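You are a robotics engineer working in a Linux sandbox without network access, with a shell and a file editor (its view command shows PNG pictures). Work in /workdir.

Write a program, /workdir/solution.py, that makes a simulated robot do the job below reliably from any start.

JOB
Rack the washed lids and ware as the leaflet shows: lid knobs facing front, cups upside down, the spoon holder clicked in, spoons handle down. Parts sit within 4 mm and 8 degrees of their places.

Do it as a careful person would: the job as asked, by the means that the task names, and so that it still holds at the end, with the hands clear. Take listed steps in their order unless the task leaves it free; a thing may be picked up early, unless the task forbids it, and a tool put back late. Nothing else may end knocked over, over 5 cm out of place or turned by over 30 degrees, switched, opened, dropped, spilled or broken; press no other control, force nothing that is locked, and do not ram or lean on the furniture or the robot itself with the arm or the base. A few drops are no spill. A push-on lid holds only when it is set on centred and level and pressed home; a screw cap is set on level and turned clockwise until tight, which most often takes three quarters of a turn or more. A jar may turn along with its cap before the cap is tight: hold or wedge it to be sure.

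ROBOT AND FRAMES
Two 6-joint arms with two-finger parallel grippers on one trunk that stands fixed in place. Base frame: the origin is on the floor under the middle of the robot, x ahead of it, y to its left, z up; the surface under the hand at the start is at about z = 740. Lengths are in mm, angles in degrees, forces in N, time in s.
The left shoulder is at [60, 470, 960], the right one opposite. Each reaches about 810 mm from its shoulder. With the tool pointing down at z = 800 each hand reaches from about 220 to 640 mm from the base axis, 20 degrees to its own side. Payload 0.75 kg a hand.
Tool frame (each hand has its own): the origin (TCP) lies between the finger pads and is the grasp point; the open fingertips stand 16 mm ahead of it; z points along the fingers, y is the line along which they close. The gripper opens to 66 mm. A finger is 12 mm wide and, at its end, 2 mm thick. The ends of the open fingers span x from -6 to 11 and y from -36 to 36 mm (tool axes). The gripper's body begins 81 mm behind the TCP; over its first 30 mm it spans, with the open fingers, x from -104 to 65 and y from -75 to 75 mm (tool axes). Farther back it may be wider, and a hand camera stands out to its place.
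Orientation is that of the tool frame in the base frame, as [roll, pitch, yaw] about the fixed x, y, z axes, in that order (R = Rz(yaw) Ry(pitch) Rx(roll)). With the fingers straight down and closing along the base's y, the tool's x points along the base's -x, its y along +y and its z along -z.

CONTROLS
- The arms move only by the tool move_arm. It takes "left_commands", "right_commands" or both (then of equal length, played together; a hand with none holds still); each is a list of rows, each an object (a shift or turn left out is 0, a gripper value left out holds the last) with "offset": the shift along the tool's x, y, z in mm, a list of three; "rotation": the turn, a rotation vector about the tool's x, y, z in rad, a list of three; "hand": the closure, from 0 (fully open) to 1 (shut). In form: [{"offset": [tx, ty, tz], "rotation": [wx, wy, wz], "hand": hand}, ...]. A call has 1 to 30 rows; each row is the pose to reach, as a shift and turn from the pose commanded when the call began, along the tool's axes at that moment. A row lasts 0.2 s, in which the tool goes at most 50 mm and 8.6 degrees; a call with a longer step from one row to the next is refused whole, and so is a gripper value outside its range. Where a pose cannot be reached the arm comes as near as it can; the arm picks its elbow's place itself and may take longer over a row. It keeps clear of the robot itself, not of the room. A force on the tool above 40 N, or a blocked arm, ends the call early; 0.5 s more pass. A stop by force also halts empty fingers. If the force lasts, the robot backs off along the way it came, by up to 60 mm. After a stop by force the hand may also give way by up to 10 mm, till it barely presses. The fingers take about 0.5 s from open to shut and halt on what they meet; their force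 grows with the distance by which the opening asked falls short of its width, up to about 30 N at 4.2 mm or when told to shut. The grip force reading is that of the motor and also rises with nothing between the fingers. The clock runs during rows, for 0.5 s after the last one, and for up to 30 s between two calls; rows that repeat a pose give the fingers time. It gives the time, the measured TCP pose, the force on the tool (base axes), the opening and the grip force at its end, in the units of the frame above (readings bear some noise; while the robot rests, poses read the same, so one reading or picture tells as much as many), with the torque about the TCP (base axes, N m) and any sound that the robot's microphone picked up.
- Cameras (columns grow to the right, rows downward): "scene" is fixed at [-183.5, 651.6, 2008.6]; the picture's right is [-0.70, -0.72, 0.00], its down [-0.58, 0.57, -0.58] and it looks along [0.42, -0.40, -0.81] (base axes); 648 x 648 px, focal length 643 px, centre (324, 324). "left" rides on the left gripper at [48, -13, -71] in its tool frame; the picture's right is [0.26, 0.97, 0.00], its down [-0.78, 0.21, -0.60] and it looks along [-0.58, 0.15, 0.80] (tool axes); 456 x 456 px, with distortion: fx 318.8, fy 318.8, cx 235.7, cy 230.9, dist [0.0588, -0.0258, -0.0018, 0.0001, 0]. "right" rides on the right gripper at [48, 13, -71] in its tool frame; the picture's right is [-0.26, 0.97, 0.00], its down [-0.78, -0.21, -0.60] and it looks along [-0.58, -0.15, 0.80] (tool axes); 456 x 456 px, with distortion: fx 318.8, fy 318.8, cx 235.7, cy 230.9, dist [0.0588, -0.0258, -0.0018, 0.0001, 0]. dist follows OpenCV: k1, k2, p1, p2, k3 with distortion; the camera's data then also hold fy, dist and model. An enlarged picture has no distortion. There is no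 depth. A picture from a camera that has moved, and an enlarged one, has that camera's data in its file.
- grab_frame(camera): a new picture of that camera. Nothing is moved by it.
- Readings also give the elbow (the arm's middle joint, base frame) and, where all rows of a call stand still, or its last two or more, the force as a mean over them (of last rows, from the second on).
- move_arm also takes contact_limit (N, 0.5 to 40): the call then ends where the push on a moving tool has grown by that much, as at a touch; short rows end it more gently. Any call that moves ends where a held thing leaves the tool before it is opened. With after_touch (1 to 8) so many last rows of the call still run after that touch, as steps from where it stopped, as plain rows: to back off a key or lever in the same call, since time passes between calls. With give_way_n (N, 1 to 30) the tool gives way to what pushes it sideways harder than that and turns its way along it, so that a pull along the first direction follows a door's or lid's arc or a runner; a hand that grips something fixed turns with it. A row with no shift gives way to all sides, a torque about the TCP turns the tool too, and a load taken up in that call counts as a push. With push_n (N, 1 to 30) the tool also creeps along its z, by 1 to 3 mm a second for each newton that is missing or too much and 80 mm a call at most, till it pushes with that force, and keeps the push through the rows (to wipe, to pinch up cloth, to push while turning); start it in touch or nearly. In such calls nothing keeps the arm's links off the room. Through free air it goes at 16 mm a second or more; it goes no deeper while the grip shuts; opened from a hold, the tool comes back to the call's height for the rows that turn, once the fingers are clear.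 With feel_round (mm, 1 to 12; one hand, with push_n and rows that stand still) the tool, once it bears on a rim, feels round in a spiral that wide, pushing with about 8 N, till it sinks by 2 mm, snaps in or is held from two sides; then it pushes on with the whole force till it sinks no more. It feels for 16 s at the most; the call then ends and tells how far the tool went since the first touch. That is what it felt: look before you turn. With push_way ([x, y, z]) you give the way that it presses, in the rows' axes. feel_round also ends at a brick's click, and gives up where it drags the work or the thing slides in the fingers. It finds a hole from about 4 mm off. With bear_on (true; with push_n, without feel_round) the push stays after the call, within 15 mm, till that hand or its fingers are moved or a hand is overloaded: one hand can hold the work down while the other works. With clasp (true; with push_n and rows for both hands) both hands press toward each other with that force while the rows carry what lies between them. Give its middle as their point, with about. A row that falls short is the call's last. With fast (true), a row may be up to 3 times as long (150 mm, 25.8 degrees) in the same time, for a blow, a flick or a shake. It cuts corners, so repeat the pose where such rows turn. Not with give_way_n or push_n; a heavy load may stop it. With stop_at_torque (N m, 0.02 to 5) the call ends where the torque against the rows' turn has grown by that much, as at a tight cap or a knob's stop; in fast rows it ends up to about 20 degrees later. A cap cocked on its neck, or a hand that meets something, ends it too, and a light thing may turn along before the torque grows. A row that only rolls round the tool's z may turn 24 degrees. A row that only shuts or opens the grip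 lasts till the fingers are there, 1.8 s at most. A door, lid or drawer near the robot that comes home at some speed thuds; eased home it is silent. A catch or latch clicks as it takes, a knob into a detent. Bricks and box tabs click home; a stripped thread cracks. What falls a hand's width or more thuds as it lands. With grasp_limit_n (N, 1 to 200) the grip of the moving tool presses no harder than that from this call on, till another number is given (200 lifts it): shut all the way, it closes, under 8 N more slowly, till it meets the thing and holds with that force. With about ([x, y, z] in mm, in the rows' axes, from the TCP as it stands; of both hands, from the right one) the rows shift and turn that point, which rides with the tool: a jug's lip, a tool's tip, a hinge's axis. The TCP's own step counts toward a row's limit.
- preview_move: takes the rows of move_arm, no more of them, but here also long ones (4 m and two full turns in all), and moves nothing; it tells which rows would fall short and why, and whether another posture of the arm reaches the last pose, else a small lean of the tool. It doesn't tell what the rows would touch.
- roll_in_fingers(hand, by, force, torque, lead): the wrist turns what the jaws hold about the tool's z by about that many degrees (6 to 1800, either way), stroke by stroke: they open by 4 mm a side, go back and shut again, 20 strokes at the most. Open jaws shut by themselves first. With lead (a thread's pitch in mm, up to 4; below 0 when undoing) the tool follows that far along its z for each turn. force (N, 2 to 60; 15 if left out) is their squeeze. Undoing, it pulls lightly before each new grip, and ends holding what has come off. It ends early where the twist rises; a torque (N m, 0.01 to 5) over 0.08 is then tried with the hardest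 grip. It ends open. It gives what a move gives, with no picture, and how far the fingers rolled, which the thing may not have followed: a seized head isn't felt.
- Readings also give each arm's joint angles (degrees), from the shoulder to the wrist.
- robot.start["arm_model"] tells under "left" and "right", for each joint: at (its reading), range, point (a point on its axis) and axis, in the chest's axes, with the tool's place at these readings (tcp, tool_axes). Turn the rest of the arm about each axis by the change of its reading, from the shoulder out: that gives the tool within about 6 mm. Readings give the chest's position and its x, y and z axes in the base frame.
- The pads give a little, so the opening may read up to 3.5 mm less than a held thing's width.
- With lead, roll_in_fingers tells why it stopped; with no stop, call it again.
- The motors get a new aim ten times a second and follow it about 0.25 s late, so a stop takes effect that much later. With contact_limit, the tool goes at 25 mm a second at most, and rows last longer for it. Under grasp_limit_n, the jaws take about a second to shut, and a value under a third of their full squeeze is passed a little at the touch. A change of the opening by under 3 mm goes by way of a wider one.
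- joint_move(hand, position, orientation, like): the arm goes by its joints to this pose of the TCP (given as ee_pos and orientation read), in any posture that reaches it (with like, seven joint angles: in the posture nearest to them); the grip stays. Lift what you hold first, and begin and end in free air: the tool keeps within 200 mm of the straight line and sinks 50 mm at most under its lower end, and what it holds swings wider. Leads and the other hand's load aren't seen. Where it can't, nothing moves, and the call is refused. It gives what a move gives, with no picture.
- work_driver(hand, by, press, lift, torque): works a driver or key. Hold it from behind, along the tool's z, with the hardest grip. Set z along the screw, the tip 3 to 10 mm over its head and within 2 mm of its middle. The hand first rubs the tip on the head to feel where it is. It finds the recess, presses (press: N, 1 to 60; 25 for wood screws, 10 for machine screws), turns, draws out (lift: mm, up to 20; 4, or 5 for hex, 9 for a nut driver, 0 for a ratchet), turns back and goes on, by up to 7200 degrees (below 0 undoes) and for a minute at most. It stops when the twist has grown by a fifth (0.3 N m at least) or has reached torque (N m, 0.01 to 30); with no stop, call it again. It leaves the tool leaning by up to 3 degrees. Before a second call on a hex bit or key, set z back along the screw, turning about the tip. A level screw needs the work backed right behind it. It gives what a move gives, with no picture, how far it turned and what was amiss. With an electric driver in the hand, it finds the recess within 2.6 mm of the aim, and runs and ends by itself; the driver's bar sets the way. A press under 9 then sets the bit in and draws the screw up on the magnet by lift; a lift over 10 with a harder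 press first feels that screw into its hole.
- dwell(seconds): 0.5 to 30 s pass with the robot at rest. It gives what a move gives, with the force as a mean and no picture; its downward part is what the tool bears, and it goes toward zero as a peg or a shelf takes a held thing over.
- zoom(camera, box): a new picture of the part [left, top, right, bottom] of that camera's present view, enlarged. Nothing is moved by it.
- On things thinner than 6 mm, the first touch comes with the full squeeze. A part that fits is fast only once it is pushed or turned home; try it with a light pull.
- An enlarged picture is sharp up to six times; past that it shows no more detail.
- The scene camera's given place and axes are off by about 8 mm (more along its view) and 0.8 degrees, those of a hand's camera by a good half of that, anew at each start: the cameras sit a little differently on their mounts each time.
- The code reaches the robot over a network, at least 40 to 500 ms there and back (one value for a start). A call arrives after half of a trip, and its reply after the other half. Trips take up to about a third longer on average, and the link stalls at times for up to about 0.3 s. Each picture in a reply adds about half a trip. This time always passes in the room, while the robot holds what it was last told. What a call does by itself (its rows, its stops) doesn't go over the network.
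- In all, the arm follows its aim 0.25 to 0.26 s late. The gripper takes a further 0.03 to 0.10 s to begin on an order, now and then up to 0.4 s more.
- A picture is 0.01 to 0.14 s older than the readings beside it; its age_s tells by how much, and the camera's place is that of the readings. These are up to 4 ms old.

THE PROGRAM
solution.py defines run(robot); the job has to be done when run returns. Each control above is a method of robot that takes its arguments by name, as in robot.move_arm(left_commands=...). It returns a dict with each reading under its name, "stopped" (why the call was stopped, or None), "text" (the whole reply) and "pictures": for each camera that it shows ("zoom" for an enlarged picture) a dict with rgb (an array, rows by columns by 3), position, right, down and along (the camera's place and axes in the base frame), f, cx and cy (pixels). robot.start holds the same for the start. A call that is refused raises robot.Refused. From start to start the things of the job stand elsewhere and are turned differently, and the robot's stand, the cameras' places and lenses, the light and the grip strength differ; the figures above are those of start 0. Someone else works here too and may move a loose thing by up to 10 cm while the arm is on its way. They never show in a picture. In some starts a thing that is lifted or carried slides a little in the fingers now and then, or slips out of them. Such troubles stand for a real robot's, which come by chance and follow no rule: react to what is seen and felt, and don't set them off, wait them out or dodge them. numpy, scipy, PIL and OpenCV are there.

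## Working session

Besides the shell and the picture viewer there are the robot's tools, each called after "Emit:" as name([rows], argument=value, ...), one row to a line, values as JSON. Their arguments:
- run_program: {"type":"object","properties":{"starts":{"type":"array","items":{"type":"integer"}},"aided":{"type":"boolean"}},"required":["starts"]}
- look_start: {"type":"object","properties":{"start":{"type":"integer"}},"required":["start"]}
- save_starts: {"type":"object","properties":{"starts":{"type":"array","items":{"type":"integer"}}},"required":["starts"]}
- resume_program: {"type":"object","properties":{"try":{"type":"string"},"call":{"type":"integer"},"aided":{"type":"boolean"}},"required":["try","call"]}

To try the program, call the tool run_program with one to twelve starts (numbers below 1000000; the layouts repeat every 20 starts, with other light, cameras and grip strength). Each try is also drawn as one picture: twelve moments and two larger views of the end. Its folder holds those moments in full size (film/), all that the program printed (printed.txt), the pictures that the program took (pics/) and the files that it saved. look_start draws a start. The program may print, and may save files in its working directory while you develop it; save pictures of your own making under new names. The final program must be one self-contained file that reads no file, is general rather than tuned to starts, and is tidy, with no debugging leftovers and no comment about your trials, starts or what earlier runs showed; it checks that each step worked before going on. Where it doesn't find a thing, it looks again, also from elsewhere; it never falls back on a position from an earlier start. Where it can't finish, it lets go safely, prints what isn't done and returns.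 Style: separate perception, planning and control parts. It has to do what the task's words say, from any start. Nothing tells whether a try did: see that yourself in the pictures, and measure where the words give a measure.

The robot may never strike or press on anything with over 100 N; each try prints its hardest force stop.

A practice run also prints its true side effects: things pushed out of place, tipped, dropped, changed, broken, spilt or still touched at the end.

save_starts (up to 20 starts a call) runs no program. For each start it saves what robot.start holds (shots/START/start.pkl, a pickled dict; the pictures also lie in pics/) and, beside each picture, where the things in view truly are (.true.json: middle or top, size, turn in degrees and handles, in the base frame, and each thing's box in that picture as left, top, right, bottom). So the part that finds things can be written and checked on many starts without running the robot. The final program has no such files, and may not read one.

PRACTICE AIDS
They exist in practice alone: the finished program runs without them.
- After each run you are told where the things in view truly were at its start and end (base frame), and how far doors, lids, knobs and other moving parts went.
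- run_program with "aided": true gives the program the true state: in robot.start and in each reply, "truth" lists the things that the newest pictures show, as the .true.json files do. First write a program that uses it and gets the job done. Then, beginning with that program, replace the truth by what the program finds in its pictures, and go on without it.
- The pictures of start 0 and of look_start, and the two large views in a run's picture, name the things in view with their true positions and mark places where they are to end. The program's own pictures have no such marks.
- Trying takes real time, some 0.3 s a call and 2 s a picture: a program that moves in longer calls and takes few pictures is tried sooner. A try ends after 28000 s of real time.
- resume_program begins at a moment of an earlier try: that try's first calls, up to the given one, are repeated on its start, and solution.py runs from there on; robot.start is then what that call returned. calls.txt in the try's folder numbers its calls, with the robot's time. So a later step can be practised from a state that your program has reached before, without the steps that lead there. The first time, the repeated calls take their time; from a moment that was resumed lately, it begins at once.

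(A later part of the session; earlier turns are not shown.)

View /tmp/a.png

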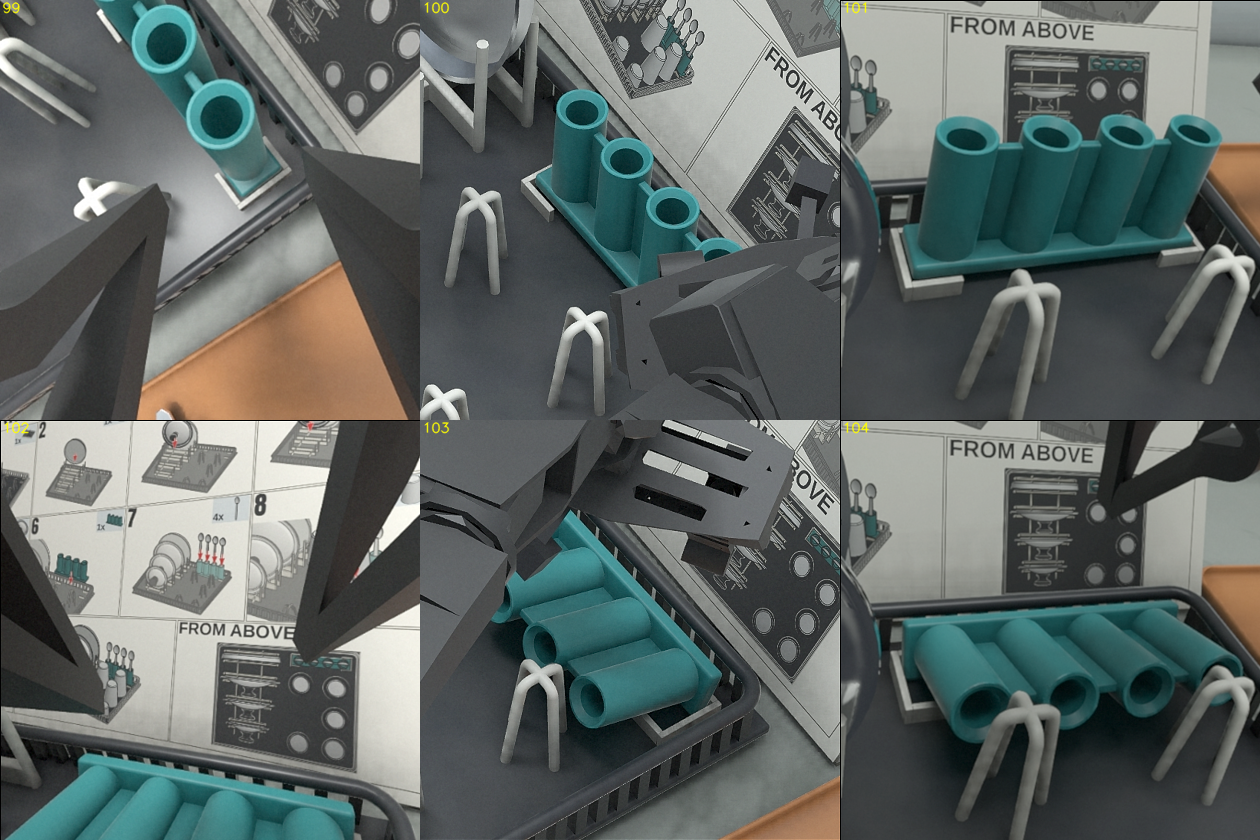

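```bash
cd /workdir/dev; grep -n "^def is_gone" -A8 src/45_finding.py; grep -n "^def find_released" -A22 src/45_finding.py; grep -n "^def fit_unmoved" -A8 src/45_finding.py; sed -n 262,274p src/70_job.py; for s in 304 306 307; do echo == $s; awk '/STEP 4/{p=1} /STEP 5/{if(p)exit} p' ../runs/034_start$s/trace.txt | grep -E "set_down|measure|down c|PRINT|shut c|let_go|!!" | cut -c1-140 | head -34; done; echo == 301;  awk '/STEP 5/{p=1} /STEP 6/{if(p)exit} p' ../runs/034_start301/trace.txt | grep -E "measure|PRINT|shut c|let_go|RESULT" | cut -c1-150
```

```text
69:def is_gone(kind, pose, views, others):
70-    """Whether some views ought to show a standing thing at a pose, and do not."""
71-    fit = fit_resting(kind, pose, views, others, search=False)
72-    return fit.seen > 0.6 and not convincing(kind, fit, -0.1)
73-
74-
75-def find_things(kind, count, chart, others):
76-    """Up to so many poses at which things of a kind are seen to stand, clear of other things and of each other."""
77-    def clear(pose):
106:def find_released(kind, guess, rests, views, others):
107-    """The pose in which a thing has come to rest, near a guess or else near one of some rests; None if it is not seen."""
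108-    fit = Fit(SHAPES[kind], guess, LOOSE_SPREAD, views, others)
109-    if not convincing(kind, fit, 0.06):
110-        fits = [Fit(SHAPES[kind], rest, LOOSE_SPREAD, views, others) for rest in rests]
111-        fit = max(fit, Fit(SHAPES[kind], guess, 2.5 * LOOSE_SPREAD, views, others), *fits, key=lambda found: found.score)
112-    return fit.pose if convincing(kind, fit, RACKED_MARGIN) and fit.support > 0.6 else None
113-
114-
115-def find_pushed_rack(last, view, ware):
116-    """The pose of the rack, with the ware in it, if a view shows that it has been pushed from its last one; else None."""
117-    def fit(guess):
118-        return Fit(RACK, guess, [6, 6, 0, 0, 0, 3], [view], ware.moved(guess @ inverse(last)), search=False, leeway=0.0)
119-
120-    best = fit(last)
121-    if best.support < 0.55:
122-        best = fit(fit(rough_rack(rough_rack(last, view)[1], view)[1]).pose)
123-    pushed = norm(apply(best.pose, RACK_POINTS) - apply(last, RACK_POINTS), axis=1).max() > 2.5
124-    return best.pose if pushed and best.support > 0.55 and best.seen > 0.2 else None
125-
126-
127-def attitudes(kind):
128-    """Turns that cover the ways in which a fallen thing may lie."""
60:def fit_unmoved(kind, guess, views, others):
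61-    """The pose of a thing that rests about as it did."""
62-    return fit_resting(kind, guess, views, others) if is_level(guess) else Fit(SHAPES[kind], guess, LOOSE_SPREAD, views, others)
63-
64-
65-def convincing(kind, fit, margin=0.0, least_seen=0.45):
66-    return bool(fit.seen > least_seen and fit.support > LEAST_SUPPORT.get(kind, USUAL_SUPPORT) + margin)
67-
68-
            hold.pose, hold.thing.pose = inverse(arm.tool) @ pose, pose
        return pose is not None

    def glance(self, side, thing):
        """Views of a thing that is at one hand: from that hand and from the scene camera."""
        return [self.cameras.take(side, without=thing)] + self.scene_views(thing.points(), 25, thing)

    def watch(self, side, thing, tools=(), earlier=()):
        """The same views, and one from the other hand, which goes to where it sees the thing and is clear of some tool poses."""
        arm, views = self.arms[side], self.glance(side, thing)
        postures = [arm.joints] + [arm.body.solve(tool, loosely=True) for tool in tools]
        keep_out = Solids.join(arm.body.solids(joints) for joints in postures if not np.isnan(joints).any())
        return views + self.overlook(other(side), thing.points(), [230, 320, 420], 1, [views[0], *earlier], thing, keep_out)
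== 304
  shut c264 right: width 22.4 force 32.7 az -25 el 75 [   0.   36.   89.   -9.   41. -147.]
  down c280 20:(-0.1 0.1 -0.1|0) 16:(-0.3 -0.4 -4.6|2) 11:(-0.2 -0.9 -0.1|-0)
  down c285 7:(1.2 1.6 2.7|2) 3:(2.1 2.5 6.6|8)
  down c299 7:(0.4 0.3 2.4|2) 3:(3.2 1.6 6.2|5)
  down c305 7:(0.8 -0.1 0.5|-4) 3:(0.5 -0.8 1.9|6)
  fit#73 c317 set_down holder [97, 98] sup 0.92 {0: 95, 1: 90} seen 1.2 tw [ 3.  -1.3  3.7 -0.8 -4.1  0. ]
  down c331 7:(1.4 0.9 2.8|5) 3:(2.1 1.1 6.4|8)
  down c347 7:(1.0 0.9 3.3|-2) 3:(0.3 -0.2 -1.3|3)
  fit#75 c355 set_down holder [101, 102] sup 0.92 {0: 90, 1: 91} seen 1.2 tw [ 2.8 -1.9  3.2 -1.3 -4.2 -0.9]
  in fill move_on set_down take_aim
PRINT call 360 Trouble: the holder has slid in the right hand.
  down c377 33:(-0.3 0.3 0.7|4) 26:(-0.5 -0.4 -0.1|4) 20:(-0.4 0.0 -0.7|5) 13:(-1.1 -0.1 -1.2|4) 6:(-0.1 -1.1 -0.9|4)
  down c385 3:(1.4 0.5 1.6|4) 0:(0.1 -0.1 1.2|2)
 > let_go right c385
  fit#80 c389 measure holder [110, 111] sup 0.88 {0: 97, 1: 74} seen 0.8 tw [ 1.1 -0.3 -0.8 -0.3  0.6 -0.1]
  shut c402 right: width 22.4 force 32.9 az -27 el 75 [   1.   36.   89.  -10.   42. -147.]
  down c418 20:(0.3 -0.0 -0.3|4) 16:(-0.8 -0.5 -2.2|3) 11:(-0.2 0.2 0.9|4)
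  down c427 7:(0.8 0.7 1.7|-4) 3:(0.7 0.5 3.6|7)
  fit#87 c438 set_down holder [122, 123] sup 0.95 {0: 96, 1: 94} seen 1.2 tw [ 2.4 -1.8  2.6 -1.1 -3.2 -0.2]
  down c446 7:(0.5 -0.1 4.3|-4) 3:(0.9 -0.6 0.2|5)
  fit#89 c458 set_down holder [126, 127] sup 0.91 {0: 92, 1: 90} seen 1.2 tw [ 2.7 -1.4  3.3 -1.4 -4.1  0.2]
  down c474 7:(1.0 1.8 2.1|7) 3:(1.3 1.8 6.0|9)
  down c484 7:(-1.4 -0.6 -4.2|-1) 3:(-0.5 -0.6 -0.6|5)
  fit#91 c495 set_down holder [130, 131] sup 0.89 {0: 86, 1: 89} seen 1.2 tw [ 2.3 -0.5  2.5 -0.5 -3.2  0.8]
 > let_go right c495
  fit#92 c501 measure holder [132, 133, 134] sup 0.93 {0: 93, 1: 100, 2: 93} seen 1.6 tw [ 2.  -0.3  2.6 -0.7 -3.2  0.8]
  shut c503 right: width 0.0 force 25.4 az 62 el 77 [ 28.  58.  33.   7.  78. 140.]
  !! call 516 move_arm heard: snap
  down c516 8:(-1.0 -0.4 -2.8|4) 4:(-0.7 -0.1 0.5|2) -0:(1.6 0.6 3.3|5) -4:(2.4 1.9 5.3|7) -8:(0.4 3.4 6.6|6)
  fit#93 c523 measure holder [135, 136, 137] sup 0.95 {0: 96, 1: 98, 2: 89} seen 2.3 tw [-0.1  0.4 -2.4 -1.7  2.8 -0. ]
== 306
  shut c260 right: width 24.2 force 21.3 az -1 el 75 [  5.  29. 103.  -2.  33.   6.]
  down c277 20:(0.9 1.0 0.6|2) 16:(-0.0 -0.4 -2.4|3) 11:(0.3 -0.3 0.2|1)
  down c281 7:(1.2 0.0 1.6|5) 3:(1.5 -0.6 2.7|6)
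  fit#83 c293 set_down holder [96, 97] sup 0.90 {0: 86, 1: 91} seen 1.5 tw [ 2.3  0.9  2.3 -0.5 -2.8  0.5]
  down c308 7:(-0.1 -1.2 -0.1|5) 3:(2.0 -2.1 0.9|6)
  fit#85 c320 set_down holder [100, 101] sup 0.92 {0: 90, 1: 92} seen 1.5 tw [ 2.5  1.9  2.6  0.8 -3.1  0.5]
  down c330 7:(1.5 -2.0 -2.8|2) 3:(1.8 -1.9 1.1|5)
  fit#86 c342 set_down holder [102, 103] sup 0.89 {0: 87, 1: 89} seen 1.5 tw [ 1.8  1.6  2.6  0.5 -2.9  0.3]
  down c355 7:(1.2 -2.6 -5.2|5) 3:(0.8 -2.6 -0.9|-1)
  fit#88 c367 set_down holder [106, 107] sup 0.90 {0: 92, 1: 88} seen 1.5 tw [ 2.3  3.   4.1  0.3 -4.4  2.2]
 > let_go right c367
  fit#89 c372 measure holder [108, 109] sup 0.85 {0: 84, 1: 86} seen 2.0 tw [ 2.   2.1  4.8  7.8 -3.3  0.9]
  fit#90 c377 measure holder [108, 109, 110] sup 0.89 {0: 85, 1: 87, 2: 94} seen 3.0 tw [-0.6  0.7  0.7  0.1  0.  -0.1]
  shut c393 right: width 24.2 force 21.4 az 103 el 56 [ 28.  65.  35.  35.  73. 111.]
  down c412 21:(1.8 0.0 3.5|4) 16:(-0.6 1.2 1.6|4) 12:(-0.6 0.7 0.7|4)
  down c425 8:(-0.0 -0.4 1.0|6) 4:(1.8 -0.4 2.4|7)
  fit#97 c437 set_down holder [122, 123] sup 0.93 {0: 95, 1: 90} seen 1.4 tw [ 1.7  1.4  0.9  0.8 -2.3  0.8]
  down c452 7:(0.8 -0.1 0.7|5) 3:(2.0 -0.9 3.4|5)
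  fit#99 c464 set_down holder [126, 127] sup 0.93 {0: 94, 1: 92} seen 1.3 tw [ 2.9  1.1  1.1  0.3 -3.4  1.1]
  down c476 7:(1.0 0.9 1.7|5) 3:(1.5 1.3 5.7|9)
  down c488 7:(-0.1 0.8 2.1|6) 3:(2.0 2.4 6.1|8)
  down c498 7:(2.1 0.6 2.1|5) 3:(3.0 0.9 5.8|6)
  down c507 7:(0.2 -0.1 1.2|-3) 3:(0.7 0.2 3.8|7)
  fit#102 c516 set_down holder [133, 134] sup 0.94 {0: 94, 1: 94} seen 1.3 tw [ 0.8  1.1  0.2  0.9 -0.8 -0.3]
 > let_go right c516
  fit#103 c522 measure holder [135, 136, 137] sup 0.94 {0: 93, 1: 95, 2: 92} seen 2.5 tw [ 0.8  0.8  0.   0.7 -0.9 -0.3]
  shut c524 right: width 0.0 force 16.3 az 87 el 63 [ 30.  50.  55.  26.  63. 113.]
  !! call 538 move_arm heard: snap
  down c538 8:(0.9 0.3 2.8|5) 4:(0.8 0.6 1.7|4) 0:(0.2 -0.0 0.3|4) -4:(1.4 -0.2 2.4|8) -8:(3.3 -1.3 4.8|10) -12:(3.4 -1.1 8.6|10) -16:(2.7 -
  fit#104 c545 measure holder [138, 139, 140] sup 0.91 {0: 87, 1: 91, 2: 94} seen 2.3 tw [-0.3 -0.4 -4.5 -0.5  1.  -0. ]
== 307
  shut c273 right: width 22.3 force 33.2 az -35 el 48 [ 14.  34. 106. -75.  32. -67.]
  down c291 20:(1.6 1.1 0.2|4) 16:(0.7 -0.3 -0.5|3) 11:(-1.8 -0.3 -2.4|3)
  down c298 7:(0.6 -0.1 1.2|6) 3:(1.0 -0.4 2.7|5)
  fit#73 c310 set_down holder [97, 98] sup 0.96 {0: 91, 1: 98} seen 1.4 tw [-1.9  0.3  1.7  0.4  1.9 -0.2]
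 > let_go right c310
  fit#74 c316 measure holder [99, 100, 101] sup 0.94 {0: 90, 1: 97, 2: 95} seen 2.2 tw [-1.6  0.2  1.8  5.9  1.7 -0.2]
  fit#75 c320 measure holder [99, 100, 101, 102] sup 0.91 {0: 89, 1: 96, 2: 94, 3: 86} seen 3.2 tw [ 0.   0.3 -0.   0.1 -0.   0.1]
  shut c331 right: width 22.3 force 32.9 az 61 el 44 [ 23.  55.  62.  50.  35. 100.]
  down c343 20:(1.5 -0.7 1.7|3) 16:(1.5 -1.0 -1.3|6) 11:(0.4 0.6 -1.5|3)
  down c349 7:(0.8 -0.4 2.0|6) 3:(1.8 0.2 5.9|9)
  down c366 7:(2.6 0.4 2.0|6) 3:(3.0 0.6 5.8|8)
  down c380 7:(0.6 1.2 5.5|4) 3:(0.3 0.3 3.8|7)
  fit#83 c383 set_down holder [116, 117] sup 0.95 {0: 93, 1: 96} seen 1.4 tw [-1.   0.2  0.9  0.1  1.1 -0.3]
  down c401 7:(1.6 0.9 1.6|7) 3:(1.7 1.0 6.0|6)
  down c413 7:(1.1 -0.2 1.9|4) 3:(2.8 0.1 5.7|9)
  down c421 7:(-1.4 0.1 1.1|5) 3:(-0.1 0.2 4.0|8)
  fit#86 c424 set_down holder [123, 124] sup 0.94 {0: 94, 1: 94} seen 1.4 tw [-0.7  0.2 -0.3 -0.1  0.2 -0. ]
 > let_go right c424
  fit#87 c430 measure holder [125, 126, 127] sup 0.92 {0: 86, 1: 92, 2: 95} seen 2.2 tw [-0.8  0.1 -0.4 -0.1  0.3  0. ]
  shut c432 right: width 0.0 force 26.3 az 66 el 51 [ 21.  51.  58.  37.  49. 115.]
  !! call 448 move_arm heard: snap
  down c448 8:(0.1 1.1 -0.0|4) 4:(1.5 0.7 4.1|-3) -0:(0.7 1.5 6.8|8) -4:(1.4 2.1 10.4|10) -8:(1.3 2.9 12.2|10) -12:(1.0 2.8 14.8|10) -16:(2.
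  fit#88 c455 measure holder [128, 129, 130] sup 0.90 {0: 93, 1: 91, 2: 86} seen 1.9 tw [ 1.   0.1 -5.3  0.7 -0.5 -0.1]
== 301
  shut c377 right: width 25.2 force 23.2 az 90 el 60 [  1.  28. 123.  51.  41.  48.]
 > let_go right c406
  fit#88 c412 measure spoon [118, 119, 120] sup 0.95 {0: 95, 1: 90, 2: 100} seen 1.4 tw [-1.5  2.4 -1.8 -5.8  8.   1.9]
  fit#89 c415 measure spoon [118, 119, 120, 121] sup 0.92 {0: 93, 1: 88, 2: 93, 3: 92} seen 2.0 tw [-0.1  0.1  0.2 -1.1  0.1  0.1]
  shut c425 right: width 24.9 force 22.6 az 3 el 41 [  44.   61.   35.  -40.   50. -119.]
 > let_go right c455
  fit#95 c461 measure spoon [131, 132, 133] sup 0.45 {0: 40, 1: 76, 2: 37} seen 1.2 tw [-2.4  5.6 -1.6 -5.1 -7.9  4.2]
  fit#96 c461 measure spoon [131, 132, 133] sup 0.59 {0: 63, 2: 52} seen 1.1 tw [  2.1   0.2  -2.3   5.   -5.4 -10.1]
  fit#97 c461 measure spoon [131, 132, 133] sup 0.46 {0: 46, 1: 56, 2: 41} seen 1.4 tw [ 0.6  5.1  1.7  3.4 -1.5  3.3]
  fit#98 c461 measure spoon [131, 132, 133] sup 0.42 {0: 42, 1: 42, 2: 38} seen 1.3 tw [-2.1  7.7  1.3 -1.1  6.8 -0.3]
  fit#99 c461 measure spoon [131, 132, 133] sup 0.62 {0: 61, 2: 63} seen 1.3 tw [ 2.7  0.9  1.   2.7  3.7 -5.2]
  fit#100 c461 measure spoon [131, 132, 133] sup 0.67 {0: 47, 2: 87} seen 1.2 tw [-0.8 -4.2  2.3 -8.   0.2 -6.7]
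  fit#101 c461 measure spoon [131, 132, 133] sup 0.46 {0: 44, 1: 78, 2: 27} seen 1.5 tw [-0.2  2.9  8.9 -9.5 -2.1  3.1]
  fit#102 c461 measure spoon [131, 132, 133] sup 0.52 {0: 48, 1: 40, 2: 61} seen 1.5 tw [-1.  -3.8 -1.2  9.1  7.2  8.9]
  fit#103 c461 measure spoon [131, 132, 133] sup 0.55 {0: 50, 2: 58} seen 1.3 tw [ 1.1  5.6  0.4  8.  -6.9  6.6]
  fit#104 c461 measure spoon [131, 132, 133] sup 0.43 {0: 42, 1: 36, 2: 62} seen 1.3 tw [ -1.4   0.2  -2.1  -3.2  -0.3 -13.6]
  fit#105 c461 measure spoon [131, 132, 133] sup 0.85 {0: 74, 1: 83, 2: 96} seen 1.4 tw [-0.4  4.5 -6.9 -1.1 14.9  7.8]
  fit#106 c461 measure spoon [131, 132, 133] sup 0.85 {0: 72, 2: 98} seen 1.2 tw [-0.4  4.8  1.  -3.4  1.7  7. ]
  fit#107 c461 measure spoon [131, 132, 133] sup 0.51 {0: 41, 1: 83, 2: 44} seen 1.3 tw [ 8.7 -4.9 -6.3 -0.2  2.6 -0.7]
  fit#108 c461 measure spoon [131, 132, 133] sup 0.61 {0: 69, 1: 72, 2: 40} seen 1.7 tw [ -5.9  -5.5  -2.6 -17.1 -28.4   1.6]
  fit#109 c464 measure spoon [131, 132, 133, 134] sup 0.85 {0: 69, 2: 94, 3: 90} seen 1.8 tw [ 1.   0.4  0.4  0.9 -0.1  0.4]
  shut c479 right: width 25.2 force 23.1 az 80 el 40 [27. 60. 38. 48. 57. 99.]
PRINT call 488 Trouble: the right arm cannot reach that far.
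 > let_go right c536
  fit#125 c542 measure spoon [149, 150, 151] sup 0.78 {0: 74, 1: 78, 2: 86} seen 1.2 tw [-1.5  0.6 -4.4 -6.3  9.7  0.1]
  fit#126 c542 measure spoon [149, 150, 151] sup 0.44 {0: 60, 1: 15, 2: 37} seen 2.3 tw [ 1.3  1.  13.8  3.1  4.   1. ]
  fit#127 c542 measure spoon [149, 150, 151] sup 0.80 {0: 83, 1: 77, 2: 74} seen 1.2 tw [ 1.4 -1.7 -9.6 -4.3 14.2 -2.5]
  fit#128 c542 measure spoon [149, 150, 151] sup 0.87 {0: 87, 1: 78, 2: 100} seen 1.1 tw [-1.2 -1.2 -2.3 -6.7  0.1 -2.2]
  fit#129 c542 measure spoon [149, 150, 151] sup 0.50 {0: 66, 2: 22} seen 1.3 tw [  3.1  13.5  -7.5   0.1   0.2 -18. ]
  fit#130 c542 measure spoon [149, 150, 151] sup 0.44 {0: 52, 1: 67, 2: 12} seen 1.7 tw [ -4.1  -0.6 -10.4  -6.4  -2.7  -9.6]
  fit#131 c542 measure spoon [149, 150, 151] sup 0.63 {0: 62, 1: 79, 2: 50} seen 1.2 tw [ 2.8  7.7  0.3 14.3 -1.6  4.8]
  fit#132 c542 measure spoon [149, 150, 151] sup 0.41 {0: 61, 1: 26, 2: 32} seen 2.2 tw [-3.3  4.9 13.8 -9.7 -0.2 -3.1]
  fit#133 c542 measure spoon [149, 150, 151] sup 0.62 {0: 58, 1: 80, 2: 57} seen 1.5 tw [  0.   -7.   -3.7 -11.4   8.5  -9.5]
  fit#134 c542 measure spoon [149, 150, 151] sup 0.61 {0: 55, 1: 75, 2: 59} seen 1.1 tw [-3.5 -7.7  3.3 -3.4 -2.3 -9.1]
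  fit#135 c542 measure spoon [149, 150, 151] sup 0.37 {0: 44, 1: 48, 2: 21} seen 1.6 tw [-1.3 -3.3  1.6  1.8  5.5  8.1]
  fit#136 c542 measure spoon [149, 150, 151] sup 0.42 {0: 64, 1: 0, 2: 28} seen 1.7 tw [ -2.7   8.8  -4.2   0.2 -10.8  -0.3]
  fit#137 c542 measure spoon [149, 150, 151] sup 0.30 {0: 39, 2: 19} seen 1.2 tw [ 3.6 -5.2  2.2  0.9 -3.6 15.7]
  fit#138 c542 measure spoon [149, 150, 151] sup 0.55 {0: 87, 1: 11, 2: 36} seen 1.9 tw [  1.   -5.8 -17.6  -2.6 -24.9  12.6]
  fit#139 c545 measure spoon [149, 150, 151, 152] sup 0.75 {0: 74, 1: 84, 2: 75, 3: 72} seen 1.7 tw [-0.9  0.1  0.5 -5.7  1.1 -0.6]
  fit#140 c545 measure spoon [149, 150, 151, 152] sup 0.49 {0: 64, 1: 51, 2: 40, 3: 39} seen 3.1 tw [ 2.9 -1.2 13.4 10.9  4.4 -6.6]
  fit#141 c545 measure spoon [149, 150, 151, 152] sup 0.68 {0: 60, 1: 72, 2: 52, 3: 79} seen 1.7 tw [-4.  -1.9 -9.5 -2.2 14.8 -0.3]
  fit#142 c545 measure spoon [149, 150, 151, 152] sup 0.75 {0: 75, 1: 80, 2: 85, 3: 67} seen 1.7 tw [-1.4 -1.2 -1.7 -9.4  0.7 -2.2]
  fit#143 c545 measure spoon [149, 150, 151, 152] sup 0.39 {0: 67, 2: 4, 3: 30} seen 2.2 tw [  0.2  14.4  -7.5   3.1  -1.  -17.7]
  fit#144 c545 measure spoon [149, 150, 151, 152] sup 0.52 {0: 42, 1: 62, 2: 44, 3: 61} seen 2.5 tw [  4.6   6.2 -11.6  -6.2  -3.    5.7]
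  fit#145 c545 measure spoon [149, 150, 151, 152] sup 0.59 {0: 59, 1: 69, 2: 53, 3: 55} seen 1.8 tw [ 2.6  6.7  0.6 12.6 -1.4  6. ]
  fit#146 c545 measure spoon [149, 150, 151, 152] sup 0.38 {0: 55, 1: 25, 2: 16, 3: 50} seen 2.2 tw [  0.3   2.2   1.6  -1.8  -1.6 -10.5]
  fit#147 c545 measure spoon [149, 150, 151, 152] sup 0.58 {0: 61, 1: 87, 2: 48, 3: 48} seen 2.0 tw [  0.2  -7.3  -4.1 -11.6   8.1  -8.6]
  fit#148 c545 measure spoon [149, 150, 151, 152] sup 0.53 {0: 55, 1: 60, 2: 60, 3: 44} seen 1.8 tw [ -2.7  -6.8   5.  -11.9  -1.7 -10.6]
  fit#149 c545 measure spoon [149, 150, 151, 152] sup 0.44 {0: 42, 1: 44, 2: 26, 3: 54} seen 2.3 tw [  0.7 -10.5  -4.5   5.3   6.4  -1.1]
  fit#150 c545 measure spoon [149, 150, 151, 152] sup 0.45 {0: 73, 1: 0, 2: 24, 3: 49} seen 2.4 tw [ -2.7  10.1  -4.    1.4 -11.1   2. ]
  fit#151 c545 measure spoon [149, 150, 151, 152] sup 0.35 {0: 46, 2: 34, 3: 26} seen 1.9 tw [-1.8 -8.7  0.6  1.6  3.5 15.3]
  fit#152 c545 measure spoon [149, 150, 151, 152] sup 0.74 {0: 74, 1: 80, 2: 70, 3: 72} seen 1.7 tw [-0.9  0.   0.5 -5.9  1.1 -0.2]
  shut c563 right: width 24.1 force 23.5 az 1 el 33 [ 45.  61.  40. -54.  46.  75.]
 > let_go right c574
  fit#156 c580 measure spoon [158, 159, 160] sup 0.84 {0: 89, 1: 70, 2: 89} seen 1.6 tw [ 0.   0.5 -1.7 -3.5 10.5  0.9]
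  fit#157 c583 measure spoon [158, 159, 160, 161] sup 0.79 {0: 78, 1: 70, 2: 94, 3: 69} seen 2.2 tw [-0.5  0.1  0.1 -2.2 -0.5  0.3]
  fit#158 c583 measure spoon [158, 159, 160, 161] sup 0.39 {0: 41, 2: 30, 3: 43} seen 1.6 tw [ 1.7 -1.9  3.8  2.  -0.6 -0.3]
  fit#159 c583 measure spoon [158, 159, 160, 161] sup 0.78 {0: 80, 1: 71, 2: 85, 3: 74} seen 2.2 tw [-0.7  0.7 -7.  -5.  12.7  2.2]
  fit#160 c583 measure spoon [158, 159, 160, 161] sup 0.79 {0: 80, 1: 66, 2: 90, 3: 74} seen 2.2 tw [-0.   0.7  2.2 -5.2  0.8  1.7]
  fit#161 c583 measure spoon [158, 159, 160, 161] sup 0.42 {0: 5, 1: 66, 2: 57, 3: 44} seen 1.7 tw [-4.3 -0.7  3.7 -5.1 -1.6  4.8]
  fit#162 c583 measure spoon [158, 159, 160, 161] sup 0.54 {0: 47, 1: 85, 2: 42, 3: 52} seen 2.2 tw [-0.9  8.2 -4.8 -0.5 -0.4 -1.4]
  fit#163 c583 measure spoon [158, 159, 160, 161] sup 0.51 {0: 51, 1: 56, 2: 44, 3: 51} seen 2.2 tw [ -1.2   5.9   2.2   2.1 -14.1   1. ]
  fit#164 c583 measure spoon [158, 159, 160, 161] sup 0.46 {0: 40, 1: 69, 2: 48, 3: 33} seen 2.0 tw [ -3.8  -4.8 -10.5   1.8  22.8  -3.2]
  fit#165 c583 measure spoon [158, 159, 160, 161] sup 0.59 {0: 78, 1: 65, 2: 62, 3: 37} seen 2.2 tw [-1.  -6.8 -7.8 -5.   6.  -3.8]
  fit#166 c583 measure spoon [158, 159, 160, 161] sup 0.58 {0: 63, 1: 58, 2: 70, 3: 43} seen 2.1 tw [-0.4 -5.4  0.2  1.2 -5.3 -8. ]
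  fit#167 c583 measure spoon [158, 159, 160, 161] sup 0.43 {0: 35, 1: 31, 2: 44, 3: 51} seen 2.2 tw [-3.8 -8.8 -7.4  0.6  3.8 -0.1]
  fit#168 c583 measure spoon [158, 159, 160, 161] sup 0.49 {0: 54, 1: 8, 2: 52, 3: 57} seen 2.0 tw [-3.6 -9.  -4.1  7.3  0.9 -0.3]
  fit#169 c583 measure spoon [158, 159, 160, 161] sup 0.42 {0: 38, 1: 27, 2: 51, 3: 45} seen 2.1 tw [-5.4 -9.3  5.1 -2.3 -7.6 -1. ]
  fit#170 c583 measure spoon [158, 159, 160, 161] sup 0.81 {0: 80, 1: 73, 2: 92, 3: 76} seen 2.2 tw [-1.  -0.1  0.1 -2.2 -0.4  0.7]
  shut c595 right: width 25.2 force 23.5 az 6 el 42 [  44.   61.   36.  -36.   48. -127.]
 > let_go right c612
  fit#174 c618 measure spoon [167, 168, 169] sup 0.53 {0: 63, 2: 37} seen 1.4 tw [  0.6   0.3   1.6  -0.9 -25.1   1.3]
  fit#175 c618 measure spoon [167, 168, 169] sup 0.58 {0: 41, 2: 74} seen 1.2 tw [-0.2  0.8 -2.3 -4.8  1.   3.9]
  fit#176 c618 measure spoon [167, 168, 169] sup 0.59 {0: 38, 2: 78} seen 1.2 tw [-1.4  0.9  7.3 -5.5 -9.1  3.1]
  fit#177 c618 measure spoon [167, 168, 169] sup 0.35 {0: 33, 1: 37} seen 1.0 tw [ 0.6  1.3 -0.7  0.4  6.7  4.1]
  fit#178 c618 measure spoon [167, 168, 169] sup 0.43 {0: 36, 1: 83, 2: 40} seen 1.3 tw [ 2.1  8.3 -6.7  0.7 -6.1  2.5]
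  fit#179 c618 measure spoon [167, 168, 169] sup 0.44 {0: 50, 1: 64, 2: 26} seen 1.4 tw [  2.    6.2   0.4  11.2 -19.9   9.9]
  fit#180 c618 measure spoon [167, 168, 169] sup 0.45 {0: 48, 2: 42} seen 1.1 tw [ -5.1  -6.4   4.7  -5.1  -5.1 -13.5]
  fit#181 c618 measure spoon [167, 168, 169] sup 0.61 {0: 48, 2: 71} seen 1.1 tw [ -1.8  -3.7   0.2 -12.1  -0.9   2.6]
  fit#182 c618 measure spoon [167, 168, 169] sup 0.53 {0: 42, 2: 64} seen 1.1 tw [ -3.    5.    2.6 -22.7  -5.7   9.5]
  fit#183 c618 measure spoon [167, 168, 169] sup 0.32 {0: 26, 1: 45} seen 0.9 tw [ 3.9  4.7 -1.7  0.2  8.4 13.4]
  fit#184 c618 measure spoon [167, 168, 169] sup 0.55 {0: 64, 2: 45} seen 1.1 tw [-5.1  2.  -0.5 12.3  7.7  2.2]
  fit#185 c618 measure spoon [167, 168, 169] sup 0.31 {0: 25, 2: 37} seen 1.2 tw [-2.   0.8  2.7  2.1  3.7  7.7]
  fit#186 c618 measure spoon [167, 168, 169] sup 0.45 {0: 37, 1: 76, 2: 39} seen 1.3 tw [ 9.8 -6.7 -3.  -0.7  5.1 -0.2]
  fit#187 c618 measure spoon [167, 168, 169] sup 0.62 {0: 93, 1: 16, 2: 29} seen 1.5 tw [  6.  -11.7   1.6  -8.8 -25.2 -13.9]
  fit#188 c621 measure spoon [167, 168, 169, 170] sup 0.61 {0: 40, 2: 72, 3: 69} seen 1.8 tw [ -2.5   0.4  11.9   0.5 -14.5   2.9]
  fit#189 c621 measure spoon [167, 168, 169, 170] sup 0.63 {0: 47, 2: 72, 3: 69} seen 1.8 tw [-0.3  0.5 -2.6 -3.4  1.1  5.2]
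  fit#190 c621 measure spoon [167, 168, 169, 170] sup 0.64 {0: 32, 2: 76, 3: 80} seen 1.8 tw [-0.9  1.1  7.1 -6.1 -9.5  4.1]
  fit#191 c621 measure spoon [167, 168, 169, 170] sup 0.52 {0: 32, 1: 59, 2: 22, 3: 79} seen 1.9 tw [ 8.3  6.4  2.6 -1.9 -8.7 19. ]
  fit#192 c621 measure spoon [167, 168, 169, 170] sup 0.45 {0: 32, 2: 40, 3: 61} seen 1.9 tw [ 4.2 -0.4  1.9  6.4  3.6  3.4]
  fit#193 c621 measure spoon [167, 168, 169, 170] sup 0.45 {0: 49, 2: 34, 3: 50} seen 1.8 tw [-0.8 -3.3  2.   7.2 -7.7 -1.3]
  fit#194 c621 measure spoon [167, 168, 169, 170] sup 0.34 {0: 30, 1: 61, 2: 20, 3: 35} seen 1.8 tw [ 1.2  2.4 -1.4  2.7  4.1 -0.9]
  fit#195 c621 measure spoon [167, 168, 169, 170] sup 0.63 {0: 50, 2: 71, 3: 65} seen 1.7 tw [ -1.9  -3.3   0.6 -13.1  -0.4   1.8]
  fit#196 c621 measure spoon [167, 168, 169, 170] sup 0.68 {0: 40, 2: 72, 3: 88} seen 1.7 tw [ -1.9   5.5   3.3 -20.2  -5.2  11.3]
  fit#197 c621 measure spoon [167, 168, 169, 170] sup 0.46 {0: 48, 1: 32, 2: 16, 3: 60} seen 2.3 tw [11.5  0.2 -1.9 -5.6 -1.9 12.6]
  fit#198 c621 measure spoon [167, 168, 169, 170] sup 0.49 {0: 69, 2: 38, 3: 41} seen 2.0 tw [ 0.8 -0.7 -1.8 12.4  7.2  7.8]
  fit#199 c621 measure spoon [167, 168, 169, 170] sup 0.38 {0: 23, 2: 40, 3: 48} seen 2.0 tw [-1.1  0.1  1.8  0.1  3.  10. ]
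  fit#200 c621 measure spoon [167, 168, 169, 170] sup 0.42 {0: 40, 2: 34, 3: 50} seen 1.9 tw [ 4.7  3.2  1.7  0.3  0.4 12.3]
  fit#201 c621 measure spoon [167, 168, 169, 170] sup 0.62 {0: 21, 2: 79, 3: 77} seen 1.8 tw [ -2.7  -0.9  11.2   7.5 -18.6   7.6]
  fit#202 c631 measure spoon [171, 172, 173, 174] sup 0.70 {0: 92, 1: 61, 2: 60, 3: 67} seen 2.4 tw [ -0.9  -0.   12.4   1.9 -15.8  -2.8]
  fit#203 c631 measure spoon [171, 172, 173, 174] sup 0.80 {0: 98, 1: 61, 2: 83, 3: 78} seen 2.4 tw [ 0.5  0.3 -2.6  1.3  3.1 -2. ]
  fit#204 c631 measure spoon [171, 172, 173, 174] sup 0.80 {0: 100, 1: 60, 2: 80, 3: 78} seen 2.4 tw [-0.1  0.3  6.7  2.5 -9.3 -2. ]
  fit#205 c631 measure spoon [171, 172, 173, 174] sup 0.49 {0: 83, 1: 12, 2: 63, 3: 36} seen 2.2 tw [-10.1  -0.2   4.8  -6.4 -15.   -0.7]
  fit#206 c631 measure spoon [171, 172, 173, 174] sup 0.50 {0: 49, 1: 49, 2: 52, 3: 50} seen 2.3 tw [-6.2  1.7 -3.3  4.9  9.6 -7. ]
  fit#207 c631 measure spoon [171, 172, 173, 174] sup 0.57 {0: 54, 1: 47, 2: 68, 3: 56} seen 2.3 tw [-7.4 -1.8  3.9 14.4  0.2 -5.3]
  fit#208 c631 measure spoon [171, 172, 173, 174] sup 0.42 {0: 58, 1: 22, 2: 56, 3: 32} seen 2.4 tw [ -5.   -0.1   8.2  12.8 -16.3  -4.8]
  fit#209 c631 measure spoon [171, 172, 173, 174] sup 0.54 {0: 52, 1: 50, 2: 48, 3: 62} seen 2.5 tw [ 0.4 -1.9 -0.8 -9.   8.6 11.2]
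  fit#210 c631 measure spoon [171, 172, 173, 174] sup 0.49 {0: 52, 1: 36, 2: 49, 3: 58} seen 2.7 tw [-4.1  8.7 -1.9 -2.  -8.6  0. ]
  fit#211 c631 measure spoon [171, 172, 173, 174] sup 0.45 {0: 42, 1: 31, 2: 42, 3: 62} seen 2.4 tw [ -1.8   3.    0.6  -1.2 -22.7   5.3]
  fit#212 c631 measure spoon [171, 172, 173, 174] sup 0.44 {0: 49, 1: 34, 2: 45, 3: 45} seen 2.4 tw [-1.4  1.9 -5.5  1.   9.4  7.8]
  fit#213 c631 measure spoon [171, 172, 173, 174] sup 0.43 {0: 54, 1: 38, 2: 40, 3: 40} seen 2.4 tw [ 0.5  3.1 -4.7 -0.2  2.5  5.1]
  fit#214 c631 measure spoon [171, 172, 173, 174] sup 0.43 {0: 49, 1: 40, 2: 34, 3: 47} seen 2.4 tw [-0.7  2.6  3.6  3.8 -9.4  6.3]
  fit#215 c631 measure spoon [171, 172, 173, 174] sup 0.76 {0: 87, 1: 61, 2: 80, 3: 76} seen 2.4 tw [ -1.9  -0.1  13.1   1.8 -12.   -2.1]
  RESULT 5 tube 1 OK [3.9 2.7 0.9 9.1 1.5] yaw 1
```

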